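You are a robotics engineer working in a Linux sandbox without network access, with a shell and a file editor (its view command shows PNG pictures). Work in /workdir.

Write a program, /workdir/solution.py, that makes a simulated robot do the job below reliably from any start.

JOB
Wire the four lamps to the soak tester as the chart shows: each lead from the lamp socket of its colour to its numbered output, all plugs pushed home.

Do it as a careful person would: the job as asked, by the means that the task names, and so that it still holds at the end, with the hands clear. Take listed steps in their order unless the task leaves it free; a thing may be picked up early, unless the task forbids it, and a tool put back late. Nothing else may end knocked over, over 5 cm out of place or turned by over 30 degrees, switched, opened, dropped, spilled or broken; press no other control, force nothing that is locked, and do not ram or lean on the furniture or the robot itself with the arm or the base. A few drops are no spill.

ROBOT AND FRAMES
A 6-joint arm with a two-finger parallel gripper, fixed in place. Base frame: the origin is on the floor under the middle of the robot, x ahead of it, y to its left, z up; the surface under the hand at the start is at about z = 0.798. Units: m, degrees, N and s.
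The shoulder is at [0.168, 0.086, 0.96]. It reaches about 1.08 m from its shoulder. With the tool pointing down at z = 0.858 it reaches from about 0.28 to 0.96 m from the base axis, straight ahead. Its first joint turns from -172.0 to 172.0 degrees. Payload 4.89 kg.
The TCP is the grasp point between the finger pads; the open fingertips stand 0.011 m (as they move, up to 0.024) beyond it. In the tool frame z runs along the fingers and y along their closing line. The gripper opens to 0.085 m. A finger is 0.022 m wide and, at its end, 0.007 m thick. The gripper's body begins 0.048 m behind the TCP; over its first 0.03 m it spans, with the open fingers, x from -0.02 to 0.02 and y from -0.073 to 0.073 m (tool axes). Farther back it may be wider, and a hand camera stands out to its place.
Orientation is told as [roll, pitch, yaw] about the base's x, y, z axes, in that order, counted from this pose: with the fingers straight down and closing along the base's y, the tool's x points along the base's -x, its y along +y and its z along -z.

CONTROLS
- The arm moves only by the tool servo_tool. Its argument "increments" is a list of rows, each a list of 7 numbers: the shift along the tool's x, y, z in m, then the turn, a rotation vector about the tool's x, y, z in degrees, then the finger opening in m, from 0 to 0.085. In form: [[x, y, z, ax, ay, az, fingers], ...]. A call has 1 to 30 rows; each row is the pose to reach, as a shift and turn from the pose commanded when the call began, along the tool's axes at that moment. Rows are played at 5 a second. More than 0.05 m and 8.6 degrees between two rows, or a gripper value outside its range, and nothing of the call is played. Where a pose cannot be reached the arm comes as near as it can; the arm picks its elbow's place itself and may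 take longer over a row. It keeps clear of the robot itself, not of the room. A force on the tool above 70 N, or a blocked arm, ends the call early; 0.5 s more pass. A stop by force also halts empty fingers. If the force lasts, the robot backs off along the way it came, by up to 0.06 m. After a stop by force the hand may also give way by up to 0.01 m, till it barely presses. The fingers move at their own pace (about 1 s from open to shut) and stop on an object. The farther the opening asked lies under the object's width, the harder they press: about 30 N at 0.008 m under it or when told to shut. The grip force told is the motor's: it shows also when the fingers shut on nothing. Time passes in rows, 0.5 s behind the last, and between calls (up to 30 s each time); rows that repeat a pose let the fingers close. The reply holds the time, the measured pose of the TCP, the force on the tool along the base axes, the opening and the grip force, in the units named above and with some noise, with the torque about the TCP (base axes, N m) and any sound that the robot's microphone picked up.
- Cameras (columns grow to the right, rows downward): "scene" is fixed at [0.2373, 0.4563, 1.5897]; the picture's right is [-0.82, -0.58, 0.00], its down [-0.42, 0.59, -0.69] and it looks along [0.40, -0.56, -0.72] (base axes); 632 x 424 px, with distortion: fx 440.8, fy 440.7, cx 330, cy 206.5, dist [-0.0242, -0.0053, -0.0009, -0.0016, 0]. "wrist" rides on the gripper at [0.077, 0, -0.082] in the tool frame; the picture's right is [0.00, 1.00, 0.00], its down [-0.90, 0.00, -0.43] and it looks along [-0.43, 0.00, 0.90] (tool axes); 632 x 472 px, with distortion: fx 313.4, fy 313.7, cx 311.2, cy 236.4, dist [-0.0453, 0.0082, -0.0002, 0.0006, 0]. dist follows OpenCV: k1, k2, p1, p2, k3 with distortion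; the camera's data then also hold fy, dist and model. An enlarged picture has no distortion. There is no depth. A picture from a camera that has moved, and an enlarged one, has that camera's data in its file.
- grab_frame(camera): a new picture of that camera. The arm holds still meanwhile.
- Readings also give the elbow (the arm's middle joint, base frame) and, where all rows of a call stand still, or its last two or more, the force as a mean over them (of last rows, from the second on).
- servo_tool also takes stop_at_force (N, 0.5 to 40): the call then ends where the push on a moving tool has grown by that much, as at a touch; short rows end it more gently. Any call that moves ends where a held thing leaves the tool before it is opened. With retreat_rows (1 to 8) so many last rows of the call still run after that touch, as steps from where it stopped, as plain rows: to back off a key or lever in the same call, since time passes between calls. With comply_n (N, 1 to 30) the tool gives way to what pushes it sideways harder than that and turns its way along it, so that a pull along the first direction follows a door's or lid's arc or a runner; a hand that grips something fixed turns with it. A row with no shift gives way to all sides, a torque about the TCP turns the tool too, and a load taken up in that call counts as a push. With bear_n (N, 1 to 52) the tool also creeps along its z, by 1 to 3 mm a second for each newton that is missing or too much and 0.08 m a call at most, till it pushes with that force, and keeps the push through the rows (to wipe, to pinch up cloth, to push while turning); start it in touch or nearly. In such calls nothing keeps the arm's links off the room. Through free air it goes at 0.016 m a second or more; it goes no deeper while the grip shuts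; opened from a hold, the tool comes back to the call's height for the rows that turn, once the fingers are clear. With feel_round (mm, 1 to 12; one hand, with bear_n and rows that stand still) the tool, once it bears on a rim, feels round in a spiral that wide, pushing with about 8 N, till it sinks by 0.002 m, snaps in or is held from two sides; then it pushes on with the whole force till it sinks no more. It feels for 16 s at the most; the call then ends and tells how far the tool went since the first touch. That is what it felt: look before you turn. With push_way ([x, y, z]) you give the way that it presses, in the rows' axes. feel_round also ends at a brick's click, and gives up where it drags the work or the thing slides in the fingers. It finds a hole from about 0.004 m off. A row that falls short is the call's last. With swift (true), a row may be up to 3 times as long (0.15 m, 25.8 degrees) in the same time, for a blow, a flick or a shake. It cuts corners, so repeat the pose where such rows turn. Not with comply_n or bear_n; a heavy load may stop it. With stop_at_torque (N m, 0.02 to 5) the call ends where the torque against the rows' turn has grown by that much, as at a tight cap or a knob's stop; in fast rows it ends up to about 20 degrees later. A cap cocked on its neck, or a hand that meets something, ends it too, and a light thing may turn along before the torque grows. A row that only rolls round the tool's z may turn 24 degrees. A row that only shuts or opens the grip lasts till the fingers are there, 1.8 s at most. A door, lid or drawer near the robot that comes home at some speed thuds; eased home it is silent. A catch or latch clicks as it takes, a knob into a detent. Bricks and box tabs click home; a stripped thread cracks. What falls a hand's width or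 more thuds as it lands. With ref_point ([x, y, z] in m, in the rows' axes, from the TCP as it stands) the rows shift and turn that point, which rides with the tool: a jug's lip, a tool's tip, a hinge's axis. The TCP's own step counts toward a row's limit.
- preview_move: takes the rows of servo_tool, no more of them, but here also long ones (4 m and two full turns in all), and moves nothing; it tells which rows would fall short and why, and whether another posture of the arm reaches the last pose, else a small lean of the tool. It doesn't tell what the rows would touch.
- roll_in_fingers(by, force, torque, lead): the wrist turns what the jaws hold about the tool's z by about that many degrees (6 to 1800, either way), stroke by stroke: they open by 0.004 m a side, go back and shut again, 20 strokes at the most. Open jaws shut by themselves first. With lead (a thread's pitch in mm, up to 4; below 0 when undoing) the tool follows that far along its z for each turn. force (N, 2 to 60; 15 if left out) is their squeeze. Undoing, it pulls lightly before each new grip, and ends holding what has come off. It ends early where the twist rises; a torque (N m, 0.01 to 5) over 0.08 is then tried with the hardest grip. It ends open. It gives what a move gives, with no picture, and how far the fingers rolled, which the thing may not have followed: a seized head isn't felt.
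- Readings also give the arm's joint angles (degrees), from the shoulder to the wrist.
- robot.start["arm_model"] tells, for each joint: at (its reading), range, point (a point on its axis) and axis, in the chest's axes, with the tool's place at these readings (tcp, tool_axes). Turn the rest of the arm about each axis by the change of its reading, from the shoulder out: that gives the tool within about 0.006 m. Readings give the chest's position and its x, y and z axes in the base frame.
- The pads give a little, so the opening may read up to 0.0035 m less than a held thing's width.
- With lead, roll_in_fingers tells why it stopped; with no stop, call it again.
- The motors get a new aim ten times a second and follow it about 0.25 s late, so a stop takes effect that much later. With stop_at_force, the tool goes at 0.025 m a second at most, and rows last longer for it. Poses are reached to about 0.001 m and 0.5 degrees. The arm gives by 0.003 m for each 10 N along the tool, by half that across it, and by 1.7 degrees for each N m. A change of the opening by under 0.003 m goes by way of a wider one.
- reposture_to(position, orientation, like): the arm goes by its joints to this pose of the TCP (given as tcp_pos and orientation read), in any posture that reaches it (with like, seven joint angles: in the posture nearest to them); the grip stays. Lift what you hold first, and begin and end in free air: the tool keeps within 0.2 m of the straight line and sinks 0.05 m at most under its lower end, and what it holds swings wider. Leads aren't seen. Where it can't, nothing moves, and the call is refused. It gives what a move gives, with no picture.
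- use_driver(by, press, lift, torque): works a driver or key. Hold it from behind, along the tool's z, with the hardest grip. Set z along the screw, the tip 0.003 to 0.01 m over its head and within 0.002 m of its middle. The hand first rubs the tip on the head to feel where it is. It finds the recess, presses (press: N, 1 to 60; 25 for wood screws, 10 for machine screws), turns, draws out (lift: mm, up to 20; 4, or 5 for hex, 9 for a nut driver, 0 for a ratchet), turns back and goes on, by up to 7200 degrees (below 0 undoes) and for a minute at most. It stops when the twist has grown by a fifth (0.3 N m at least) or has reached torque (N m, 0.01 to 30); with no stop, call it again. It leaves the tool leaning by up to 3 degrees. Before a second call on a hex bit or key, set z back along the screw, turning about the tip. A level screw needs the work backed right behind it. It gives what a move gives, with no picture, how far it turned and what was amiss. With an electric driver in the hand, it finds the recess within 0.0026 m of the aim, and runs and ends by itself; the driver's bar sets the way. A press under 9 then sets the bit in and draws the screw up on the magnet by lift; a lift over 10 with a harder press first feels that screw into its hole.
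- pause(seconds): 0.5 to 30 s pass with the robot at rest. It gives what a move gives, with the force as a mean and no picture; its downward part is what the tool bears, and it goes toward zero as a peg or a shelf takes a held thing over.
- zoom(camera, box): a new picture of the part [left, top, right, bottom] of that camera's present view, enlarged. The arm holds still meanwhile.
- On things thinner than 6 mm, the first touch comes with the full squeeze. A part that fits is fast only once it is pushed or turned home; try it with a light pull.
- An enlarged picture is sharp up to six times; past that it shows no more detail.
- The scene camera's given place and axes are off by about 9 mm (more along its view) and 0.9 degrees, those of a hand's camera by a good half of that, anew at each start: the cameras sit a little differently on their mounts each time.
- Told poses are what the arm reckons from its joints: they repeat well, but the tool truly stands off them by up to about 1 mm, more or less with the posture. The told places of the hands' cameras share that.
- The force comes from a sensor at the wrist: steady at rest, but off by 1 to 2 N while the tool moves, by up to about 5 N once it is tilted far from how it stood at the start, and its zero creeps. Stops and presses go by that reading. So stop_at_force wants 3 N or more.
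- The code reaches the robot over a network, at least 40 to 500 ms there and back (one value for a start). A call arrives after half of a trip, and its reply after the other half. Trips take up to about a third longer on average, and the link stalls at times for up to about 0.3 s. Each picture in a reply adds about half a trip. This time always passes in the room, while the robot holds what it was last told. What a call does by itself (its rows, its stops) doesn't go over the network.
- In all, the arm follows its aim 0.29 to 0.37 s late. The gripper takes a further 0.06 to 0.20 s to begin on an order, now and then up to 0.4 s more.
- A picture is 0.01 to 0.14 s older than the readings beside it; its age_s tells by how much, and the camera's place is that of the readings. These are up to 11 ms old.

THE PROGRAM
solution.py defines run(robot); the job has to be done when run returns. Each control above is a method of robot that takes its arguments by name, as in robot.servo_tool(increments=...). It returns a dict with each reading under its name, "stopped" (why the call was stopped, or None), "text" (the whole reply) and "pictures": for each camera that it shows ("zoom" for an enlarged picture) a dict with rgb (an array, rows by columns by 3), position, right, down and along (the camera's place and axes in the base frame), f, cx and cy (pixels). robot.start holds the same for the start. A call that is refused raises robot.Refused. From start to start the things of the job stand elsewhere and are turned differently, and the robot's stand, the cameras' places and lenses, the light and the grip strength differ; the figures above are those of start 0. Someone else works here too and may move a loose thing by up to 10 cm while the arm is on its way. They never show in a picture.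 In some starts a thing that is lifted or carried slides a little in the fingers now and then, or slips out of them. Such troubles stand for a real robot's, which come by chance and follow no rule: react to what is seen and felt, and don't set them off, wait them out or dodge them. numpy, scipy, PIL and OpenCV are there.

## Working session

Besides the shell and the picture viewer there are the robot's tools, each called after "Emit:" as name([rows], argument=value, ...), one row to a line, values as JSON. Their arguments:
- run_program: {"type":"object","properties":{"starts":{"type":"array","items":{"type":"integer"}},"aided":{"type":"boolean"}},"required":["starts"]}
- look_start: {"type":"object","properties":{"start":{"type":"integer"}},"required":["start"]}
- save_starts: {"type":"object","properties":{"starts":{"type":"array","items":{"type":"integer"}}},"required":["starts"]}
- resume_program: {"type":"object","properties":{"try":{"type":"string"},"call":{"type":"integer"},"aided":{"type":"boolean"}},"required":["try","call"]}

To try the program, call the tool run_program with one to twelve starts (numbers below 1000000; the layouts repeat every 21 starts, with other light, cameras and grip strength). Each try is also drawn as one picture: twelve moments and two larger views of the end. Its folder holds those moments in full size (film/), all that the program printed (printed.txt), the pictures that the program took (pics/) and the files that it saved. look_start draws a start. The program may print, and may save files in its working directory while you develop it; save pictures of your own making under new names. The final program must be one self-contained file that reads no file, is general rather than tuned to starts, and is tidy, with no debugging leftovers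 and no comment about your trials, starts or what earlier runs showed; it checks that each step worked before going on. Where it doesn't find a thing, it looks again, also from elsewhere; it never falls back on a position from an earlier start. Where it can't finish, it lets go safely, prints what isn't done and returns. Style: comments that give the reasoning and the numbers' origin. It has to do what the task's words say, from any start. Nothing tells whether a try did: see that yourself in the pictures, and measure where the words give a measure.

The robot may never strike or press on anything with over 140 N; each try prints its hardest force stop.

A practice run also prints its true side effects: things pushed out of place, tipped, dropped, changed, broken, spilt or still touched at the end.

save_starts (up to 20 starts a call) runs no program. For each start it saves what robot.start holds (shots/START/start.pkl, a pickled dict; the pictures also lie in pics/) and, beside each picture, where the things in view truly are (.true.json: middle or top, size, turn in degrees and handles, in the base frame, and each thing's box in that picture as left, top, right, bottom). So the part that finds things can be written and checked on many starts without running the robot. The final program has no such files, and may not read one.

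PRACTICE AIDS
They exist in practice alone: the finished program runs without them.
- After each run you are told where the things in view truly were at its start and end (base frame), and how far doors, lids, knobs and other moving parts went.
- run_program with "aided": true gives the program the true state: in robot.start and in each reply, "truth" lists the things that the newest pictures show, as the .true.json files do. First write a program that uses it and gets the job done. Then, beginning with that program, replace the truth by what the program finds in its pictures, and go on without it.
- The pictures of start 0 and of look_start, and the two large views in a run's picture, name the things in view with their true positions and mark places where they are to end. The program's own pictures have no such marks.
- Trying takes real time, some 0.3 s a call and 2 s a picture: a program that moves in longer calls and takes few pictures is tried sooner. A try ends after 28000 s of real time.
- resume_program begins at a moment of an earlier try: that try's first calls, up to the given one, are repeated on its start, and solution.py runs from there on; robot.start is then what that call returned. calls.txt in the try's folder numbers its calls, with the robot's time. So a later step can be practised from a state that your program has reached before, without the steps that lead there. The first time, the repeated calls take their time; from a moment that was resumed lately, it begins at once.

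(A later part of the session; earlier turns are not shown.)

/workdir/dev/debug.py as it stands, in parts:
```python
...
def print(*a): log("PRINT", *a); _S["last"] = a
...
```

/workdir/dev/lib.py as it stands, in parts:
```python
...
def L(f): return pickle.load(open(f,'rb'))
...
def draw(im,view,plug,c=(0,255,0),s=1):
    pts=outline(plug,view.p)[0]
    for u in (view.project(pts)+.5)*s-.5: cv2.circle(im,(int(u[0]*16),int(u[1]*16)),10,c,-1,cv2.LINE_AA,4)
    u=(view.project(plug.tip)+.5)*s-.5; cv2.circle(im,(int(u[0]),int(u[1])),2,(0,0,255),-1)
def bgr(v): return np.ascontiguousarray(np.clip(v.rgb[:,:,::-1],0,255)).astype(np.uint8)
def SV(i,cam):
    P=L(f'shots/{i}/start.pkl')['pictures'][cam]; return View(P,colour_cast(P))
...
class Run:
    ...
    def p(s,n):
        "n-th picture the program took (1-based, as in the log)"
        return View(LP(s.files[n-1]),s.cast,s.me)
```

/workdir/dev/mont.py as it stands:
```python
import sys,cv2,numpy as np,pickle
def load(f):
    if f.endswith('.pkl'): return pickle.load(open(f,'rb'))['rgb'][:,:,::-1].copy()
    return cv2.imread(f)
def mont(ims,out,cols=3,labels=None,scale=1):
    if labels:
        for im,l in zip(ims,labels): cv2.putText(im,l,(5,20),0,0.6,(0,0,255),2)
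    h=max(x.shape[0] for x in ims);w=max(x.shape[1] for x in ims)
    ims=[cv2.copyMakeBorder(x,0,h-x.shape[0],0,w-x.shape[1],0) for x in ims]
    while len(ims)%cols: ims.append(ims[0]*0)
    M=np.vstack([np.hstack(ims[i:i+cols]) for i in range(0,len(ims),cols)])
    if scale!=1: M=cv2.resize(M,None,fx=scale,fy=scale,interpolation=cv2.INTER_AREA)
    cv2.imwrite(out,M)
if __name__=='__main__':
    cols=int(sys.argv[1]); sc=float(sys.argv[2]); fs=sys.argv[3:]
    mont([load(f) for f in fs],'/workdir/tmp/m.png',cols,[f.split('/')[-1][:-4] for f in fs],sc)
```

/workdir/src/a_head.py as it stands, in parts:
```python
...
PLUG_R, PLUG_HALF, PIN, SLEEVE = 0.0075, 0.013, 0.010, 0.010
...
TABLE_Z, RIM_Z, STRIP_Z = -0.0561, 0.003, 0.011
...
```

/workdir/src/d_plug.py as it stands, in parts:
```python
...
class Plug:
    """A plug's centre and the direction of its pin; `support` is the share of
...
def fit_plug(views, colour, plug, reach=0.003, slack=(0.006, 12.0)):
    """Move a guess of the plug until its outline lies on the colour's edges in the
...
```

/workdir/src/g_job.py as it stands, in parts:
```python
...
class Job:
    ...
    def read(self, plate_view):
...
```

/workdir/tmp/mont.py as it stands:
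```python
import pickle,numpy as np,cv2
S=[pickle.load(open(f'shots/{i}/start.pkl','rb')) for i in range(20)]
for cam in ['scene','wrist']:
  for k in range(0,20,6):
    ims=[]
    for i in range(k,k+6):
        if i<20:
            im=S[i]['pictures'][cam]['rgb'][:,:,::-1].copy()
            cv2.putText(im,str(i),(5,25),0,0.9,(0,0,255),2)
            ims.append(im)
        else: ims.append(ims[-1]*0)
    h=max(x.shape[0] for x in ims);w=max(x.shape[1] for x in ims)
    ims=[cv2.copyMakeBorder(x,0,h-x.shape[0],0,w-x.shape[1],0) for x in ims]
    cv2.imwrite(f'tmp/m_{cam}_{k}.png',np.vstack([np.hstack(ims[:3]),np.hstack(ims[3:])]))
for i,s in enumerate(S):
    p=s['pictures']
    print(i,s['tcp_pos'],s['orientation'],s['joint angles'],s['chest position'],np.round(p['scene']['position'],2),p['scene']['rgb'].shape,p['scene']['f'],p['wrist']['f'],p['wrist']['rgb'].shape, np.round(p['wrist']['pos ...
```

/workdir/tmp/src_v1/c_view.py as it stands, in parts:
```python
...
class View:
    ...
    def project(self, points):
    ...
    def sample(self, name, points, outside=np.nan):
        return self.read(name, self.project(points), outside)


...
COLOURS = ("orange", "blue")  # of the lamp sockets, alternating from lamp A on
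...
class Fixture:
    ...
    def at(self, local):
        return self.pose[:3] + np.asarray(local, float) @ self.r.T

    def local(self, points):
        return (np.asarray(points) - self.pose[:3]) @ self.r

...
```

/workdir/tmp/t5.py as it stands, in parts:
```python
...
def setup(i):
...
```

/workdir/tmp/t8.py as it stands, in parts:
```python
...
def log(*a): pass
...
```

```bash
cd /workdir && cat > tmp/b3.py <<'EOF'
exec(open('dev/lib.py').read())
ok=[];bad=[]
for s in (10,16,0):
    am,out=L(f'runs/020_start{s}/probe.pkl')
    for qs,t in out:
        if not t: ok+=list(qs); continue
        k=int(re.search(r'\(row (\d+)',t).group(1))
        ok+=list(qs[:k-1])
        if 'body' in t and k>7: bad.append(qs[k-1])
ok=np.array(ok);bad=np.array(bad)
q1=np.arange(-126,-96,2); q2=np.arange(66,-36,-3)
print('    ',' '.join(f'{a:4d}' for a in q1))
for b in q2:
    row=[]
    for a in q1:
        o=((np.abs(ok[:,0]-a)<=1)&(np.abs(ok[:,1]-b)<=1.5)).sum(); f=((np.abs(bad[:,0]-a)<=1)&(np.abs(bad[:,1]-b)<=1.5)).sum()
        row.append('   X' if f and not o else '  Xo' if f else '   o' if o else '   .')
    print(f'{b:4d}',' '.join(row))
q1=np.arange(-100,84,8); q2=np.arange(-8,-36,-2)
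print('    ',' '.join(f'{a:4d}' for a in q1))
for b in q2:
    row=[]
    for a in q1:
        o=((np.abs(ok[:,0]-a)<=4)&(np.abs(ok[:,1]-b)<=1)).sum(); f=((np.abs(bad[:,0]-a)<=4)&(np.abs(bad[:,1]-b)<=1)).sum()
        row.append('   X' if f and not o else '  Xo' if f else '   o' if o else '   .')
    print(f'{b:4d}',' '.join(row))
EOF
python3 tmp/b3.py; cat tmp/t9.py; cat tmp/t5.py
```

```text
     -126 -124 -122 -120 -118 -116 -114 -112 -110 -108 -106 -104 -102 -100  -98
  66    .    .    .    .    .    .    .    .    .    .    .    .    .    .    .
  63    .    .    .    .    .    .    .    .    .    .    .    .    o    .    .
  60    .    .    .    .    .    .    .    .    .    .    .    .    o    .    .
  57    .    .    .    .    .    .    .    .    .    .    .    .    o    .    .
  54    .    .    .    .    .    .    .    .    .    o    .    .    o    o    .
  51    .    .    .    .    .    .    .    .    .    o    .    o    o    o    .
  48    .    .    .    .    .    .    .    .    .    o    .    o    o    o    .
  45    .    .    .    .    .    .    .    .    .    o    .    o    o    o    .
  42    .    .    .    .    .    .    .    .    .    o    .    o    o    o    .
  39    .    .    .    .    .    .    .    .    .    o    .    o    o    o    .
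  36    .    .    .    .    .    .    o    o    o    o    o    o    o    o    o
  33    .    .    .    .    .    .    .    o    o    o    o    o    o    o    o
  30    .    .    .    .    .    .    .    .    .    o    .    o    o    o    o
  27    .    .    .    .    .    .    .    .    o    o    o    o    o    o    o
  24    .    .    .    .    .    .    .    .    .    o    o    o    o    o    o
  21    .    .    .    .    .    .    .    .    .   Xo    o    o    o    o    o
  18    .    .    .    .    .    .    .    .   Xo   Xo    o    o    o    o    o
  15    .    .    .    .    .    .    .   Xo   Xo    o    o    o    o    o    o
  12    .    .    .    .    .    .   Xo    o    o    o    o    o    o    o    o
   9    .    .    .    .    .    .    o    o    o    o    o    o    o    o    o
   6    .    .    .    .    .    .    o   Xo    o    o    o    o    o    o    o
   3    .    .    .    .    .    .    o    o    o    o    o    o    o    o    o
   0    .    .    .    .    .    .   Xo    o    o    o    o    o    o    o    o
  -3    .    .    .    .    .    .    o    o    .    o    o    o    o    o    o
  -6    .    .    .    .    .    .    o    o    .    o    o    o    o    o    o
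  -9    .    .    .    .    .    .    X    X    .    o    o    o    o   Xo    o
 -12    .    .    .    .    .    .    .    .    .   Xo    o    o    o    o    o
 -15    .    .    .    .    .    .    .    .    .    .    X    o    o    o    o
 -18    .    .    .    .    .    .    .    .    .    .    .    o    o    o    o
 -21    .    .    .    .    .    .    .    .    .    .    .    o    o    o    o
 -24    .    .    .    .    .    .    .    .    .    .    .    o    o    o    o
 -27    .    .    .    .    .    .    .    .    .    .    .    .    o    o    o
 -30    .    .    .    .    .    .    .    .    .    .    .    .    .    o    o
 -33    .    .    .    .    .    .    .    .    .    .    .    .    .    .    o
     -100  -92  -84  -76  -68  -60  -52  -44  -36  -28  -20  -12   -4    4   12   20   28   36   44   52   60   68   76
  -8   Xo    o    o    o    o    o    o    o    o    o    o    o    o    o    o    o    o    o    o    o    o    o    o
 -10    o    o    o    o    o    o    o    o    o    o    o    o    o    o    o    o    o    o    o    o    o    o    o
 -12    o    o    o    o    o    o    o    o    o    o    o    o    o    o    o    o    o    o    o    o    .    o    o
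 -14    o    o    o    o    o    o    o    o    o    o    o    o    o    o    o    o    o    o    o    o    .    o    o
 -16    o    o    o    o    o    o    o    o    o    o    o    o    o    o    o    o    o    o    o   Xo    .    o   Xo
 -18    o    o    o    o    o    o    o    o    o    o    o    o    o    o    o    o    o    o   Xo    X    .   Xo    X
 -20    o    o    o    o    o    o    o    o    o    o    o    o    o    o   Xo    o    o   Xo    X    .    .    .    .
 -22    o    o    o    o    o    o    o    o    o    o    o    o    o    o    o    o    o    o    .    .    .    .    .
 -24    o    o    o    o    o    o    o    .    o    o    o    o    o    o    o    o    o   Xo    .    .    .    .    .
 -26    o    o    o    o    o    o    o    .    o    o    o    o    o    o    o    o    o    .    .    .    .    .    .
 -28    o    o    o    o    o    o    o    .   Xo    o    o    o    o    o   Xo    o    o    .    .    .    .    .    .
 -30    o    o    o   Xo    .    o    o    .    o    o    o    .    o    o   Xo    o    o    .    .    .    .    .    .
 -32    o    .    o    o    .    o    o    .    o    o    o    .    o    o    o    o    o    .    .    .    .    .    .
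 -34    o    .    .    o    .    .    o    .    .    o    o    .    .    o    o    .    X    .    .    .    .    .    .
exec(open("tmp/t8.py").read().rsplit("if __na"+"me__",1)[0])
for i in map(int,sys.argv[1:]):
    j,pl=mk(i); fx=j.fixture; t=time.time(); bad=Counter(); n=0
    def tr(name,f,*a):
        try: f(*a); return True
        except Trouble as e: bad[f'{name} {e}']+=1; return False
    tr('s',j.aim,fx.at([.04,0,0]),0,12,.42)
    for h,s,d in ((-90, 12, 0.42), (-75, 45, 0.19), (0, 45, 0.36)): tr('cal',j.aim,fx.at([.06,0,0]),h,s,d)
    tr('chart',j.aim,fx.at([0.21, -0.04, 0.03]),0,38,.46)
    for out in range(15,7,-1):
        j.bench.seated={s for o in range(out+1,16) for s in (o,W[o])}
        for place in j.table_places(j.colour(out)): tr(f'table{fx.local(place)[1]:.2f}',j.aim,place,90*np.sign(fx.local(place)[1]),18,.35)
        j.bench.seated.add(out); ly=min(LAMP_Y,key=lambda y:abs(y-SOCKETS[out,1]))
        for dy,hd in ((-.025,150),(.025,180),(-.025,100),(.025,230)):
            c=fx.at([-.12,ly+dy,STRIP_Z+PLUG_R]); nm=f'o{out} {dy} {hd}'
            tr(nm+' top',j.picture,fx.at([-.07,SOCKETS[out,1],STRIP_Z]),0,10,.33,.15)
            tr(nm+' side',j.picture,c,-110,45,.21,.07)
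            g=j.best_grip(Plug(c,fx.heading(hd)),W[out])
            if g is None: bad[nm+' nogrip']+=1; continue
            j.arm.opening=g.opening
            if not tr(nm+' travel',j.travel,*g.backed(BACK_OFF)): continue
            put(j,g.p,g.r); j.held=g.held; j.arm.opening=0; n+=1
            tr(nm+' carry',j.carry_to,W[out],out)
            p0=j.arm.aim_p; j.set_down()
            if j.arm.aim_p is p0: bad[nm+' setdown']+=1
            j.withdraw()
    j.bench.seated=set(range(16))
    for heading, slant in ((0, 45), (-30, 40), (30, 40), (0, 28), (-60, 45), (60, 45)):
        for y in LAMP_Y: tr(f'insp{heading},{slant},{y}',j.picture,fx.at([0.04, y, 0.025]), heading, slant, 0.27, 0.065)
    print(i,n,round(time.time()-t),dict(bad),flush=True)
exec(open('dev/lib.py').read())
F=L('tmp/F.pkl')
class Rb: pass
def setup(i):
    rb=Rb(); rb.start=L(f'shots/{i}/start.pkl'); a=Arm(rb)
    v=SV(i,'wrist'); f,n=find_fixture(v,.798)
    pose=F[i].copy()
    if f is not None and np.linalg.norm(f.pose[:2]-pose[:2])<.05: pose=f.pose.copy()
    pose[2]=0.7954; pose[3]=45*round(pose[3]/45); fx=Fixture(pose)
    b=Bench(a,fx,Chart(fx,[0.15,0,0]))
    pl={}
    for cam in ('scene','wrist'):
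        for t in json.load(open(f'shots/{i}/pics/000_{cam}.true.json'))['things']:
            if 'lead' in t['name']: lead=np.array(t['centre'])
            else:
                c=np.array(t['centre']); c[2]=0.7468; p=np.array([np.sin(np.radians(t['yaw'])),-np.cos(np.radians(t['yaw'])),0]); p*=np.sign(p@(c-lead))
                pl[tuple(c)]=(t['name'][0],Plug(c,p))
    return a,fx,b,sorted(pl.values(),key=lambda x:fx.local(x[1].centre)[1])
if __name__=='__main__':
  for i in range(20):
    a,fx,b,pl=setup(i); t=time.time()
    print('start',i,len(pl),'J1',fx.local(a.model.points[0]))
    for col in 'bo':
        for near in (1,0):
            out=[]
            for c,p in pl:
                if c!=col or (p.pin@fx.x<0)!=near: continue
                g=next(b.grips(p,12,[o for _,o in pl if o is not p]),None); l=fx.local(p.centre)
                out.append(f'({l[0]:+.2f},{l[1]:+.2f}) '+('--- ' if g is None else f'{g.cost:.1f} '))
            print('  ',col,'near' if near else 'far ',*out)
    g=Grip(Plug([0,0,0],[1,0,0]),UP)
    print('   axes',[None if (r:=b.plugging_axes(g.held,s)) is None else round(np.degrees(np.arctan2(r[:,2]@fx.y,r[:,2]@fx.x))) for s in range(16)],round(time.time()-t,1))
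```

```bash
cd /workdir && cat dev/ev.sh; cat tmp/a18.py; ls runs/019_start0/ | head; sed -n 1,60p runs/019_start0/log.txt | cut -c1-230; df -h . | tail -1; nproc
```

```text
#!/bin/bash
# ev.sh run from to : condensed events
awk -v a=$2 -v b=$3 '{t=substr($1,2)+0; if ($1 ~ /^\[[0-9]+s$/ && t>=a && t<=b) print}' /workdir/runs/$1/log.txt | grep -vE "$4] push|] ring|] table|> take|heard: snap$|] inspect|< hanging" | sed -E 's/ +/ /g; s/\[ /[/g; s/ \]/]/g; s/held=[^)]*\] /sl/; s/Plug//g; s/TRUE //g; s/\(the readings.*//' | cut -c1-${5:-170}
exec(open("tmp/t8.py").read().rsplit("if __na"+"me__",1)[0])
rows=[]
for f in sorted(glob.glob(f'runs/{sys.argv[2]}_start*/log.txt'))[int(sys.argv[1])::2]:
    ls=[l for l in open(f).read().splitlines() if re.match(r'\[\d+s',l)]; d=f.split('/')[1]; st=int(d.split('start')[1])
    r=Run(d); j,_=mk(st); fx=j.fixture=j.bench.fixture=r.fx; j.bench.chart=Chart(fx,[.15,0,0]); lay=None; seated=set()
    for i,l in enumerate(ls):
        p=int(re.search(r' p(\d+)\]',l)[1]); t=int(l[1:l.index('s')])
        if t>2500: break
        m=re.search(r'> lay (\d+) (\d+)',l)
        if m: lay=(int(m[1]),int(m[2])%6,'unplug' not in ' '.join(ls[max(0,i-6):i]))
        if '> plug_in' in l: last=int(l.split()[-1])
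        if 'heard: snap' in l: seated.add(last)
        if '> unplug' in l: seated.discard(int(l.split()[-1]))
        if 'PRINT' in l: lay=None
        if '] top' in l and lay:
            out=lay[0]; colour=j.colour(out); top=r.p(p); plug=None; j.bench.seated=set(seated)
            sockets=[j.bench.plug_in(s) for s in seated|set(range(8))]; lines=[]
            for pixel,hw in thick_spots(top,colour):
                ray=top.rays(pixel)[0]; line=top.p+ray*(fx.pose[2]+np.arange(0.0,0.035,0.003)[:,None]-top.p[2])/ray[2]
                if hw>.6*PLUG_R*top.scale(line[5]) and not in_line(top,ray,sockets,.02): lines.append((line,hw/PLUG_R/top.scale(line[5])))
            if '] side' in ls[i+1]:
                side=r.p(p+1); line=min(lines,key=lambda l:np.linalg.norm(side.project(l[0][5])-side.size/2))[0]
                plug=plug_at([top,side],colour,line)
            g=plug and j.best_grip(plug,W[out])
            spot=max(lines,key=lambda l:l[1],default=None)
            rows.append((*lay,st,p,plug and (fx.local(plug.centre),plug.pin@fx.r),g and g.cost,spot and (fx.local(spot[0][5]),round(spot[1],2)))); lay=None
pickle.dump(rows,open(f'tmp/land{sys.argv[1]}.pkl','wb'))
calls.txt
film
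film.png
log.txt
pics
printed.txt
solution.py
[15s c13 p5] CAL [0.59449, -0.25906, 0.79464, 0.00906] [-8e-05, 0.00199, -0.00256, 0.2831, -0.59917, -0.71663] [1.018176555633545, 1.0064325332641602, 0.9744448661804199]
[19s c16 p6] CHART {10: 0, 8: 1, 9: 2, 12: 3, 11: 4, 14: 5, 15: 6, 13: 7} [ 0.176  0.018 -0.056] -7.5877
[19s c16 p6] > wire 15
[23s c19 p7] table [('Plug(c=[-0.119  0.283 -0.049] pin=[-0.982 -0.19   0.   ] s=0.00)', 0.0), ('Plug(c=[ 0.175  0.285 -0.049] pin=[ 0.818 -0.575  0.   ] s=0.00)', 4.8), ('Plug(c=[-0.209  0.319 -0.049] pin=[-0.998 -0.068 -0.   ] s
[23s c19 p7] > pick Grip(c=[-0.119  0.283 -0.049] pin=[-0.982 -0.19   0.   ] cost=0.0 held=[-3.129  0.    22.501] 40) 15
[29s c22 p8] pick sees Plug(c=[-0.119  0.283 -0.049] pin=[-0.982 -0.188  0.   ] s=0.98) ['TRUE c=[-0.117  0.282 -0.048] yaw=11 tilt=90']
[29s c22 p8] > take Grip(c=[-0.119  0.283 -0.049] pin=[-0.982 -0.188  0.   ] cost=0.0 held=[-3.129 -0.    22.501] 40)
[34s c25 p8] closed 0.015 [0.81 1.03 3.53]
[34s c25 p8] > lay 15 0
[52s c30 p9] < hanging [ 0.03  -0.053 -0.217]
[61s c33 p9] > plug_in 15
[63s c35 p10] held: slide -0.8 depth 2.0 y -0.4 tilt -1.9
[64s c37 p11] held: slide 0.2 depth 0.2 y 0.1 tilt -0.0
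[64s c37 p11] ring [0.19 0.19]
[68s c39 p11] push 4.5 [ 0.137 -0.308 -2.406] [1.   1.63 5.83]
[70s c40 p11] push 7.0 [-0.02  -0.294 -3.381] [0.06 2.32 7.93]
[72s c41 p11] SOUND heard: snap
[72s c41 p11] push 15.5 [-0.217 -0.206 -9.104] [-0.61  2.95 13.2 ]
[73s c42 p11] push 10.5 [-0.259 -0.194 -9.106] [1.01 1.54 4.91]
[80s c48 p12] top ['TRUE c=[-0.063 -0.21   0.019] yaw=308 tilt=92']
[85s c51 p13] side Plug(c=[-0.063 -0.209  0.019] pin=[-0.638  0.77   0.008] s=0.87)
[85s c51 p13] > pick Grip(c=[-0.063 -0.209  0.019] pin=[-0.638  0.77   0.008] cost=1.0 held=[-2.086 -0.    22.855] 46) 6 .
[90s c54 p14] pick sees Plug(c=[-0.063 -0.208  0.019] pin=[-0.641  0.768 -0.009] s=0.75) ['TRUE c=[-0.063 -0.21   0.019] yaw=128 tilt=92']
[90s c54 p14] > take Grip(c=[-0.063 -0.208  0.019] pin=[-0.641  0.768 -0.009] cost=1.0 held=[-2.086 -0.    22.855] 46)
[96s c57 p14] closed 0.015 [-0.24 -0.1   0.15]
[101s c59 p14] > plug_in 6
[102s c61 p15] held: slide -0.3 depth 0.2 y 0.5 tilt 1.8
[102s c61 p15] ring [-0.057 -0.064]
[106s c63 p15] push 4.5 [-0.283 -0.066 -2.896] [-1.26  3.06  2.44]
[108s c64 p15] SOUND heard: snap
[108s c64 p15] push 15.5 [ -0.041  -0.187 -10.136] [-1.89  3.74 11.16]
[110s c65 p15] push 10.5 [ -0.144  -0.174 -10.096] [-1.37  3.03  0.38]
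[113s c68 p15] > wire 14
[118s c71 p16] table [('Plug(c=[-0.138 -0.291 -0.049] pin=[-0.999  0.046  0.   ] s=0.00)', 0.5), ('Plug(c=[ 0.157 -0.303 -0.049] pin=[0.964 0.267 0.   ] s=0.00)', 2.2), ('Plug(c=[ 0.112 -0.316 -0.049] pin=[0.89  0.456 0.   ] s=0.0
[118s c71 p16] > pick Grip(c=[-0.138 -0.291 -0.049] pin=[-0.999  0.046  0.   ] cost=0.5 held=[-2.614 -0.    22.722] 43) 14
[123s c74 p17] pick sees Plug(c=[-0.138 -0.29  -0.049] pin=[-0.999  0.05   0.   ] s=1.00) ['TRUE c=[-0.137 -0.292 -0.048] yaw=177 tilt=90']
[123s c74 p17] > take Grip(c=[-0.138 -0.29  -0.049] pin=[-0.999  0.05   0.   ] cost=1.0 held=[-2.086 -0.    22.855] 46)
[129s c77 p17] closed 0.015 [0.89 1.55 3.73]
[129s c77 p17] > lay 14 0
[145s c82 p18] < hanging [ 0.028 -0.056 -0.217]
[154s c85 p18] > plug_in 14
[156s c87 p19] held: slide -1.2 depth 1.9 y 0.1 tilt 2.4
[158s c89 p20] held: slide 0.3 depth 0.0 y -0.1 tilt 0.5
[158s c89 p20] ring [ 0.439 -0.171]
[161s c91 p20] push 4.5 [-0.045 -0.215 -2.636] [0.72 1.88 5.42]
[163s c92 p20] SOUND heard: snap
[163s c92 p20] push 15.5 [  0.207  -0.182 -10.008] [ 0.31  2.12 13.22]
[165s c93 p20] push 10.5 [ 0.178 -0.228 -9.936] [1.13 1.84 5.37]
[172s c99 p21] top ['TRUE c=[-0.112 -0.209  0.019] yaw=339 tilt=90']
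[177s c102 p22] side Plug(c=[-0.112 -0.208  0.019] pin=[-0.931  0.364  0.003] s=0.82)
[177s c102 p22] > pick Grip(c=[-0.112 -0.208  0.019] pin=[-0.931  0.364  0.003] cost=0.0 held=[-3.129 -0.    22.501] 40) 5 .
[183s c105 p23] pick sees Plug(c=[-0.112 -0.208  0.019] pin=[-0.93   0.366  0.014] s=0.83) ['TRUE c=[-0.112 -0.209  0.019] yaw=159 tilt=90']
[183s c105 p23] > take Grip(c=[-0.112 -0.208  0.019] pin=[-0.93   0.366  0.014] cost=0.0 held=[-3.129  0.    22.501] 40)
[188s c108 p23] closed 0.015 [0.21 0.14 0.35]
[193s c110 p23] > plug_in 5
[195s c112 p24] held: slide -0.6 depth 0.3 y 1.1 tilt -1.8
[195s c112 p24] ring [-0.066  0.291]
[198s c114 p24] push 4.5 [ 0.078 -0.023 -2.676] [-0.66  1.38  3.13]
[200s c115 p24] SOUND heard: snap
[200s c115 p24] push 15.5 [-0.061 -0.102 -9.558] [-1.62  3.41 11.78]
/dev/vda        252G  5.7G   76G   7% /
2
```

```bash
cd /workdir && cat > tmp/b4.py <<'EOF'
exec(open("tmp/t8.py").read().rsplit("if __na"+"me__",1)[0])
np.set_printoptions(precision=3,suppress=True,linewidth=200)
def nums(s): return np.array([float(x) for x in s.split()])
rows=[]
for f in sorted(glob.glob(f'runs/019_start*/log.txt'))[int(sys.argv[1])::2]:
    ls=[l for l in open(f).read().splitlines() if re.match(r'\[\d+s',l)]; d=f.split('/')[1]; st=int(d.split('start')[1])
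    r=Run(d); fx=r.fx; n=0
    for i,l in enumerate(ls[:-3]):
        if '] table' in l and '> pick' in ls[i+1] and 'pick sees' in ls[i+2] and n<14:
            n+=1
            p0=int(re.search(r' p(\d+)\]',l)[1]); p1=int(re.search(r' p(\d+)\]',ls[i+2])[1])
            m=re.search(r'c=\[([^\]]*)\] pin=\[([^\]]*)\]',ls[i+1]); g=Plug(fx.at(nums(m[1])),fx.r@nums(m[2]))
            m=re.search(r'c=\[([^\]]*)\] pin=\[([^\]]*)\]',ls[i+2]); seen=m and Plug(fx.at(nums(m[1])),fx.r@nums(m[2]))
            tr=[(nums(a),int(b),float(c)) for a,b,c in re.findall(r"TRUE c=\[([^\]]*)\] yaw=(\d+) tilt=([\d.]+)",ls[i+2])]
            tr=min(tr,key=lambda t:np.linalg.norm(t[0]-fx.local((seen or g).centre)),default=None)
            a,b=r.p(p0),r.p(p1); col=max(COLOURS,key=lambda c:a.sample(c,g.centre[None],0)[0])
            both=max([fit_plug([b,a],col,x,reach=.004) for x in (g,seen) if x],key=lambda x:x.support)
            rows.append((st,p0,p1,col,g.centre,g.pin,seen and (seen.centre,seen.pin),tr))
            def sh(x): return 'None' if x is None else f'z{(x.centre[2]-fx.pose[2]-TABLE_Z-PLUG_R)*1e3:5.1f} dip{np.degrees(np.arcsin(x.pin[2])):5.1f} s{x.support:.2f}'
            print(st,p0,col[0],fx.local(g.centre)[:2],'| table',sh(g),'| close',sh(seen),'| both',sh(both),'| true',tr and (round((tr[0][2]-TABLE_Z-PLUG_R)*1e3,1),tr[2]),flush=True)
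pickle.dump(rows,open(f'tmp/tp{sys.argv[1]}.pkl','wb'))
EOF
(python3 tmp/b4.py 0 > tmp/o0.txt & python3 tmp/b4.py 1 > tmp/o1.txt; wait); cat tmp/o0.txt tmp/o1.txt | wc -l; cat tmp/o0.txt tmp/o1.txt | grep -vE "table z *-?0.[0-9] dip *-?0.0 s0.00 \| close z *-?0.[0-9] dip *-?0.0 .*true \([^,]*, 90.0\)" | cut -c1-190
```

```text
115
0 25 b [ 0.112 -0.316] | table z -0.4 dip  0.0 s0.00 | close z -0.4 dip  0.0 s0.00 | both z -1.3 dip -2.8 s1.00 | true None
0 59 b [ 0.12  -0.444] | table z -0.4 dip  0.0 s0.00 | close z -0.4 dip  0.0 s0.00 | both z -1.3 dip -2.3 s1.00 | true None
0 107 o [-0.055  0.427] | table z -0.4 dip  0.0 s0.00 | close z -0.4 dip  0.0 s0.00 | both z  0.4 dip -4.3 s1.00 | true None
10 65 b [ 0.114 -0.391] | table z -0.4 dip  0.0 s0.00 | close z -0.4 dip  0.0 s0.00 | both z -2.1 dip -1.4 s1.00 | true None
10 112 o [-0.092  0.429] | table z -0.4 dip  0.0 s0.00 | close z -0.4 dip  0.0 s0.00 | both z  0.1 dip -3.1 s1.00 | true None
10 121 o [-0.197  0.281] | table z -0.4 dip  0.0 s0.00 | close z  3.6 dip-13.0 s0.00 | both z  0.3 dip-14.9 s0.96 | true (np.float64(2.6), 90.0)
13 59 b [ 0.238 -0.362] | table z -0.4 dip  0.0 s0.00 | close z -0.4 dip  0.0 s0.00 | both z -0.9 dip -2.0 s1.00 | true None
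13 87 o [-0.161  0.437] | table z -0.4 dip  0.0 s0.00 | close z -0.4 dip  0.0 s0.00 | both z -0.2 dip -4.1 s1.00 | true None
13 100 b [ 0.195 -0.467] | table z -0.4 dip  0.0 s0.00 | close z -0.4 dip  0.0 s0.00 | both z -0.2 dip -2.5 s1.00 | true None
16 96 b [-0.079 -0.327] | table z -0.4 dip  0.0 s0.00 | close z -0.4 dip  0.0 s0.00 | both z -0.2 dip -0.6 s1.00 | true None
16 215 o [-0.187  0.45 ] | table z -0.4 dip  0.0 s0.00 | close z -0.4 dip  0.0 s0.00 | both z  0.6 dip -4.2 s0.91 | true None
16 227 b [ 0.228 -0.436] | table z -0.4 dip  0.0 s0.00 | close z -0.4 dip  0.0 s0.00 | both z -0.3 dip -2.5 s1.00 | true None
19 36 b [ 0.178 -0.367] | table z -0.4 dip  0.0 s0.00 | close z -0.4 dip  0.0 s0.00 | both z -0.9 dip -3.6 s1.00 | true None
19 63 o [-0.09   0.443] | table z -0.4 dip  0.0 s0.00 | close z -0.4 dip  0.0 s0.00 | both z  0.5 dip -4.5 s1.00 | true None
19 71 b [ 0.218 -0.406] | table z -0.4 dip  0.0 s0.00 | close z -0.4 dip  0.0 s0.00 | both z -0.2 dip -2.8 s1.00 | true None
4 55 b [ 0.147 -0.396] | table z -0.4 dip  0.0 s0.00 | close z -0.4 dip  0.0 s0.00 | both z -0.4 dip -4.1 s1.00 | true None
4 63 o [-0.202  0.288] | table z -0.4 dip  0.0 s0.00 | close z  3.6 dip-12.0 s0.00 | both z  0.1 dip-10.2 s0.98 | true (np.float64(1.6), 90.0)
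4 99 o [-0.043  0.43 ] | table z -0.4 dip  0.0 s0.00 | close z -0.4 dip  0.0 s0.00 | both z -0.3 dip -5.1 s1.00 | true None
4 622 b [ 0.218 -0.4  ] | table z -0.4 dip  0.0 s0.00 | close z -0.4 dip  0.0 s0.00 | both z  0.0 dip -3.7 s1.00 | true None
4 639 b [-0.225  0.403] | table z -0.4 dip  0.0 s0.00 | close z -0.4 dip  0.0 s0.00 | both z -0.1 dip -3.3 s0.94 | true None
4 1226 o [0.12  0.308] | table z -0.4 dip  0.0 s0.00 | close z -0.4 dip  0.0 s0.00 | both z  2.2 dip -7.3 s0.99 | true None
4 1255 o [-0.006  0.392] | table z  2.6 dip-32.5 s0.00 | close z  4.6 dip-17.9 s0.00 | both z  5.8 dip-33.2 s1.00 | true None
4 1307 o [0.093 0.324] | table z -0.4 dip  0.0 s0.00 | close z -0.4 dip  0.0 s0.00 | both z -1.5 dip-30.6 s0.67 | true None
4 1315 o [0.134 0.322] | table z 19.6 dip-33.0 s0.00 | close z -0.4 dip  0.0 s0.00 | both z  1.4 dip  4.5 s0.87 | true None
4 1329 o [0.134 0.311] | table z -0.4 dip  0.0 s0.00 | close z -0.4 dip  0.0 s0.00 | both z  3.0 dip -8.9 s0.88 | true None
1 46 b [ 0.139 -0.348] | table z -0.4 dip  0.0 s0.00 | close z -0.4 dip  0.0 s0.00 | both z -0.9 dip -5.3 s1.00 | true None
1 75 o [-0.018  0.3  ] | table z -0.4 dip  0.0 s0.00 | close z -0.4 dip  0.0 s0.00 | both z  2.6 dip -9.4 s0.97 | true None
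1 101 b [ 0.216 -0.41 ] | table z -0.4 dip  0.0 s0.00 | close z -0.4 dip  0.0 s0.00 | both z -0.8 dip -3.2 s1.00 | true None
11 22 b [ 0.139 -0.302] | table z -0.4 dip  0.0 s0.00 | close z -0.4 dip  0.0 s0.00 | both z -1.7 dip -5.1 s1.00 | true None
11 77 o [-0.185  0.286] | table z -0.4 dip  0.0 s0.00 | close z  2.6 dip-13.3 s0.00 | both z -0.8 dip-13.7 s0.96 | true (np.float64(1.6), 90.0)
11 151 o [-0.128  0.458] | table z -0.4 dip  0.0 s0.00 | close z -0.4 dip  0.0 s0.00 | both z -0.7 dip -3.0 s0.91 | true None
11 630 b [ 0.15  -0.443] | table z -0.4 dip  0.0 s0.00 | close z -0.4 dip  0.0 s0.00 | both z -0.1 dip -4.3 s1.00 | true None
11 1154 o [0.018 0.388] | table z -0.4 dip  0.0 s0.00 | close z  3.6 dip-15.5 s0.00 | both z  3.6 dip-15.3 s0.85 | true (np.float64(2.6), 83.0)
15 47 b [ 0.089 -0.373] | table z -0.4 dip  0.0 s0.00 | close z -0.4 dip  0.0 s0.00 | both z -0.8 dip  0.1 s1.00 | true None
15 66 o [-0.168  0.29 ] | table z -0.4 dip  0.0 s0.00 | close z  3.6 dip-10.3 s0.00 | both z  0.5 dip-11.4 s0.96 | true (np.float64(1.6), 90.0)
15 75 o [-0.162  0.455] | table z -0.4 dip  0.0 s0.00 | close z -0.4 dip  0.0 s0.00 | both z  0.4 dip -3.4 s0.88 | true None
15 90 b [ 0.092 -0.47 ] | table z -0.4 dip  0.0 s0.00 | close z -0.4 dip  0.0 s0.00 | both z -0.1 dip -0.3 s1.00 | true None
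17 70 o [-0.137  0.47 ] | table z -0.4 dip  0.0 s0.00 | close z -0.4 dip  0.0 s0.00 | both z  0.4 dip -4.8 s0.88 | true None
17 84 o [0.127 0.298] | table z -0.4 dip  0.0 s0.00 | close z  0.6 dip-15.4 s0.00 | both z  0.5 dip-13.6 s0.91 | true (np.float64(1.6), 90.0)
17 86 o [0.126 0.297] | table z -0.4 dip  0.0 s0.00 | close z  0.6 dip-12.8 s0.00 | both z -0.1 dip-13.4 s0.92 | true (np.float64(1.6), 90.0)
17 395 b [ 0.209 -0.419] | table z -0.4 dip  0.0 s0.00 | close z -0.4 dip  0.0 s0.00 | both z -0.9 dip -1.1 s1.00 | true None
3 73 b [ 0.084 -0.388] | table z -0.4 dip  0.0 s0.00 | close z -0.4 dip  0.0 s0.00 | both z -0.3 dip -4.6 s1.00 | true None
3 110 o [-0.111  0.402] | table z -0.4 dip  0.0 s0.00 | close z -0.4 dip  0.0 s0.00 | both z -0.6 dip -5.7 s0.91 | true None
3 118 o [-0.195  0.279] | table z -0.4 dip  0.0 s0.00 | close z  2.6 dip-12.9 s0.00 | both z  1.6 dip-13.6 s0.97 | true (np.float64(0.6), 90.0)
3 169 b [ 0.213 -0.4  ] | table z -0.4 dip  0.0 s0.00 | close z -0.4 dip  0.0 s0.00 | both z  0.4 dip -5.3 s1.00 | true None
9 70 b [ 0.14  -0.375] | table z -0.4 dip  0.0 s0.00 | close z -0.4 dip  0.0 s0.00 | both z -0.3 dip -6.1 s1.00 | true None
9 92 o [-0.181  0.415] | table z -0.4 dip  0.0 s0.00 | close z -0.4 dip  0.0 s0.00 | both z  0.3 dip -5.5 s0.87 | true None
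9 116 b [ 0.202 -0.432] | table z -0.4 dip  0.0 s0.00 | close z -0.4 dip  0.0 s0.00 | both z -0.1 dip -4.0 s1.00 | true None
```

```bash
cd /workdir && cat > tmp/b5.py <<'EOF'
exec(open('dev/lib.py').read())
rows=L('tmp/tp0.pkl')+L('tmp/tp1.pkl'); ims=[]
for st,p0,p1,col,c,pin,seen,tr in rows:
    if (st,p0) in ((10,121),(4,63),(11,77),(17,84),(3,118),(15,66)):
        r=Run(f'019_start{st}'); v=r.p(p1); im=bgr(v)
        draw(im,v,Plug(*seen)); draw(im,v,Plug(c,pin),(255,0,255)); ims.append(im)
        print(st,v.size,r.fx.local(v.p),r.fx.local(c),pin@r.fx.r)
cv2.imwrite('tmp/m.png',np.vstack([np.hstack([cv2.resize(i,(632,472)) for i in ims[k:k+3]]) for k in (0,3)]))
EOF
python3 tmp/b5.py
```

```text
10 [632 472] [-0.1435  0.3007  0.1093] [-0.197  0.281 -0.049] [-0.9494 -0.3141  0.    ]
4 [632 472] [-0.1437  0.3016  0.1031] [-0.202  0.288 -0.049] [-0.9788 -0.205   0.    ]
11 [632 472] [-0.1377  0.2935  0.1108] [-0.185  0.286 -0.049] [-0.9882 -0.153   0.    ]
15 [632 472] [-0.1137  0.3004  0.0972] [-0.168  0.29  -0.049] [-0.9937 -0.112   0.    ]
17 [632 472] [0.0899 0.305  0.1144] [ 0.127  0.298 -0.049] [ 0.9755 -0.2199  0.    ]
3 [632 472] [-0.1405  0.2946  0.1018] [-0.195  0.279 -0.049] [-0.9432 -0.3321  0.    ]
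```

View /workdir/tmp/m.png

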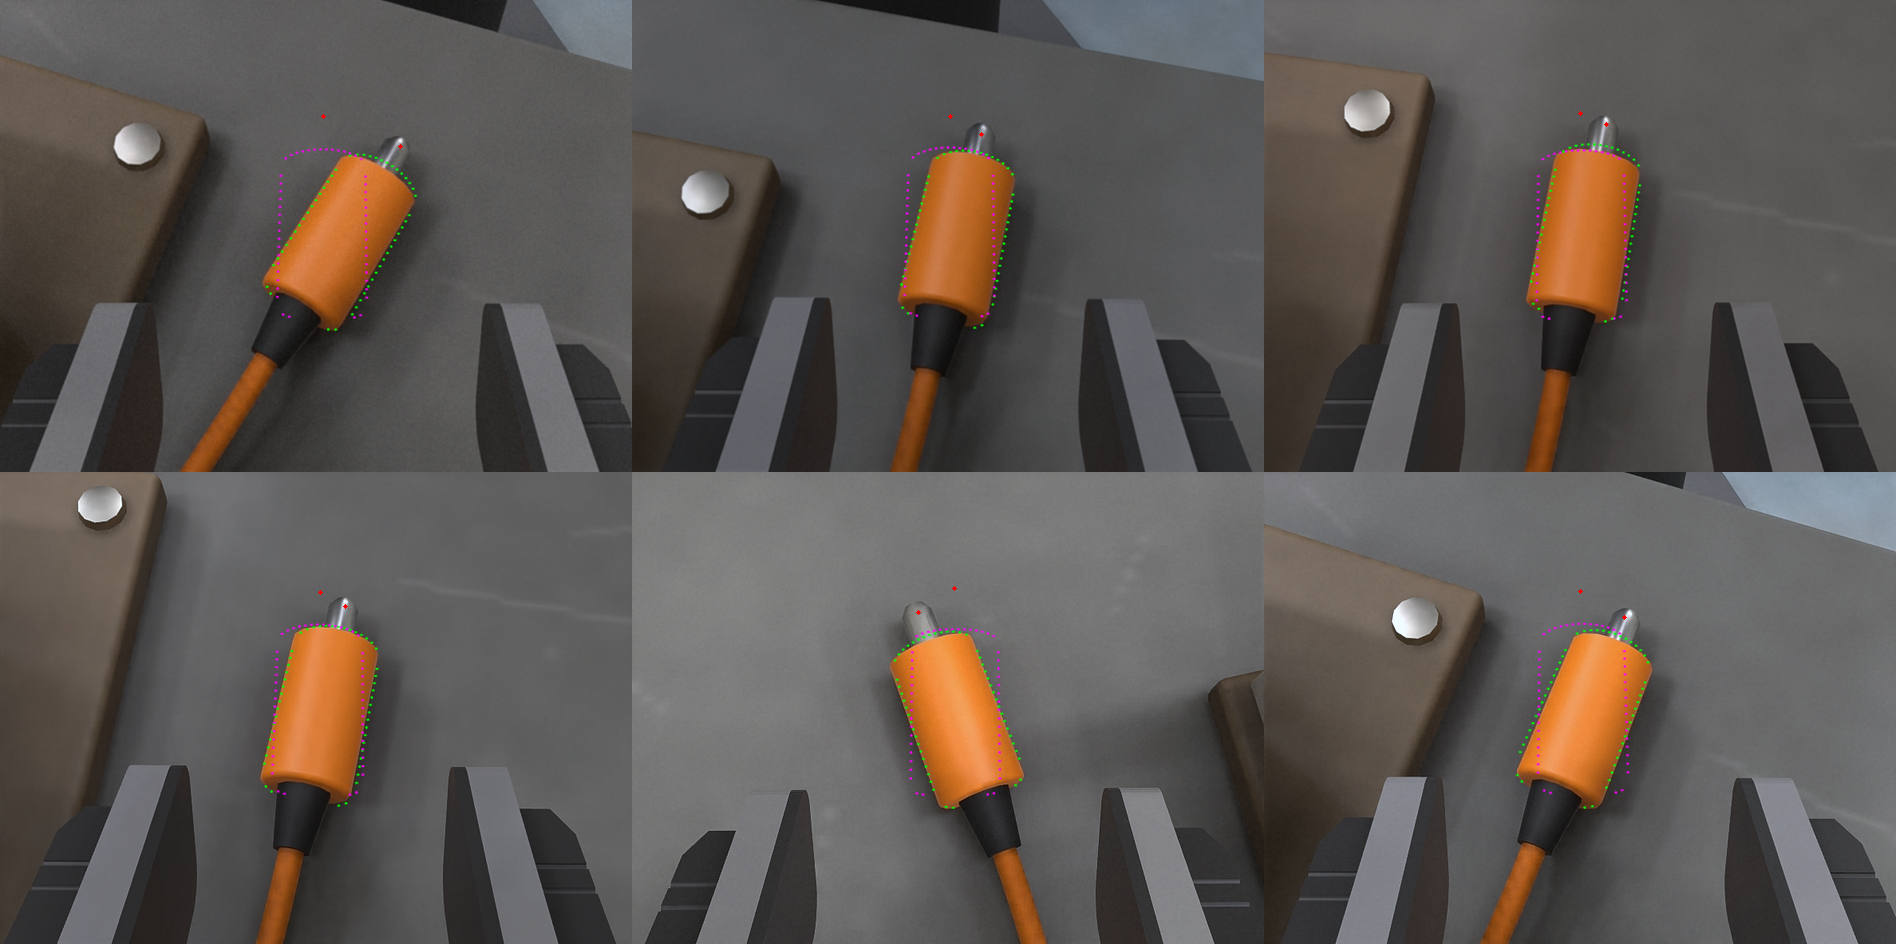

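```bash
cd /workdir && cat > tmp/b6.py <<'EOF'
exec(open('tmp/t5.py').read().split("if __name__")[0])
ims=[]
for i in (0,10,16,17):
    a,fx,b,pl=setup(i); v=SV(i,'scene')
    X,Y=np.meshgrid(np.arange(.55,-.45,-.002),np.arange(.9,-.9,-.002),indexing='ij')
    px=v.project(fx.at(np.stack([X,Y,X*0+TABLE_Z],-1))).astype(np.float32)
    im=cv2.remap(bgr(v),px[...,0],px[...,1],cv2.INTER_LINEAR)
    for y in (-.6,-.5,.5,.6): cv2.line(im,(int((.9-y)/.002),0),(int((.9-y)/.002),500),(0,255,0),1)
    for x in (-.2,0,.2): cv2.line(im,(0,int((.55-x)/.002)),(900,int((.55-x)/.002)),(0,255,0),1)
    ims.append(im)
cv2.imwrite('tmp/m.png',np.vstack([np.hstack(ims[:2]),np.hstack(ims[2:])]))
for i in range(20):
    a,fx,b,pl=setup(i); l=np.array([fx.local(p.centre) for c,p in pl])
    print(i,fx.pose[3],fx.local(a.model.points[0])[:2].round(2),'y',l[:,1].min().round(2),l[:,1].max().round(2),'x',l[:,0].min().round(2),l[:,0].max().round(2),len(pl))
EOF
python3 tmp/b6.py
```

```text
0 0.0 [-0.54  0.25] y -0.39 0.38 x -0.21 0.21 10
1 0.0 [-0.58  0.11] y -0.34 0.47 x -0.21 0.22 10
2 0.0 [-0.53  0.11] y -0.38 0.38 x -0.21 0.18 10
3 0.0 [-0.49  0.16] y -0.34 0.46 x -0.19 0.16 10
4 0.0 [-0.48  0.16] y -0.34 0.37 x -0.2 0.21 10
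5 0.0 [-0.66  0.2 ] y -0.35 0.39 x -0.23 0.14 10
6 0.0 [-0.64  0.06] y -0.34 0.38 x -0.18 0.2 10
7 0.0 [-0.53  0.12] y -0.32 0.39 x -0.2 0.21 10
8 0.0 [-0.53  0.21] y -0.39 0.45 x -0.17 0.24 10
9 -45.0 [-0.6   0.15] y -0.34 0.4 x -0.2 0.23 10
10 45.0 [-0.5   0.17] y -0.34 0.4 x -0.21 0.19 10
11 0.0 [-0.59  0.21] y -0.35 0.44 x -0.19 0.23 10
12 0.0 [-0.54  0.17] y -0.34 0.4 x -0.21 0.2 10
13 45.0 [-0.55  0.17] y -0.34 0.43 x -0.18 0.18 10
14 0.0 [-0.49  0.11] y -0.34 0.4 x -0.19 0.19 10
15 0.0 [-0.58  0.21] y -0.36 0.49 x -0.2 0.22 10
16 -45.0 [-0.51  0.15] y -0.39 0.39 x -0.21 0.21 10
17 0.0 [-0.59  0.06] y -0.34 0.4 x -0.21 0.17 10
18 0.0 [-0.53  0.16] y -0.35 0.39 x -0.2 0.24 10
19 0.0 [-0.58  0.19] y -0.36 0.39 x -0.16 0.21 10
```

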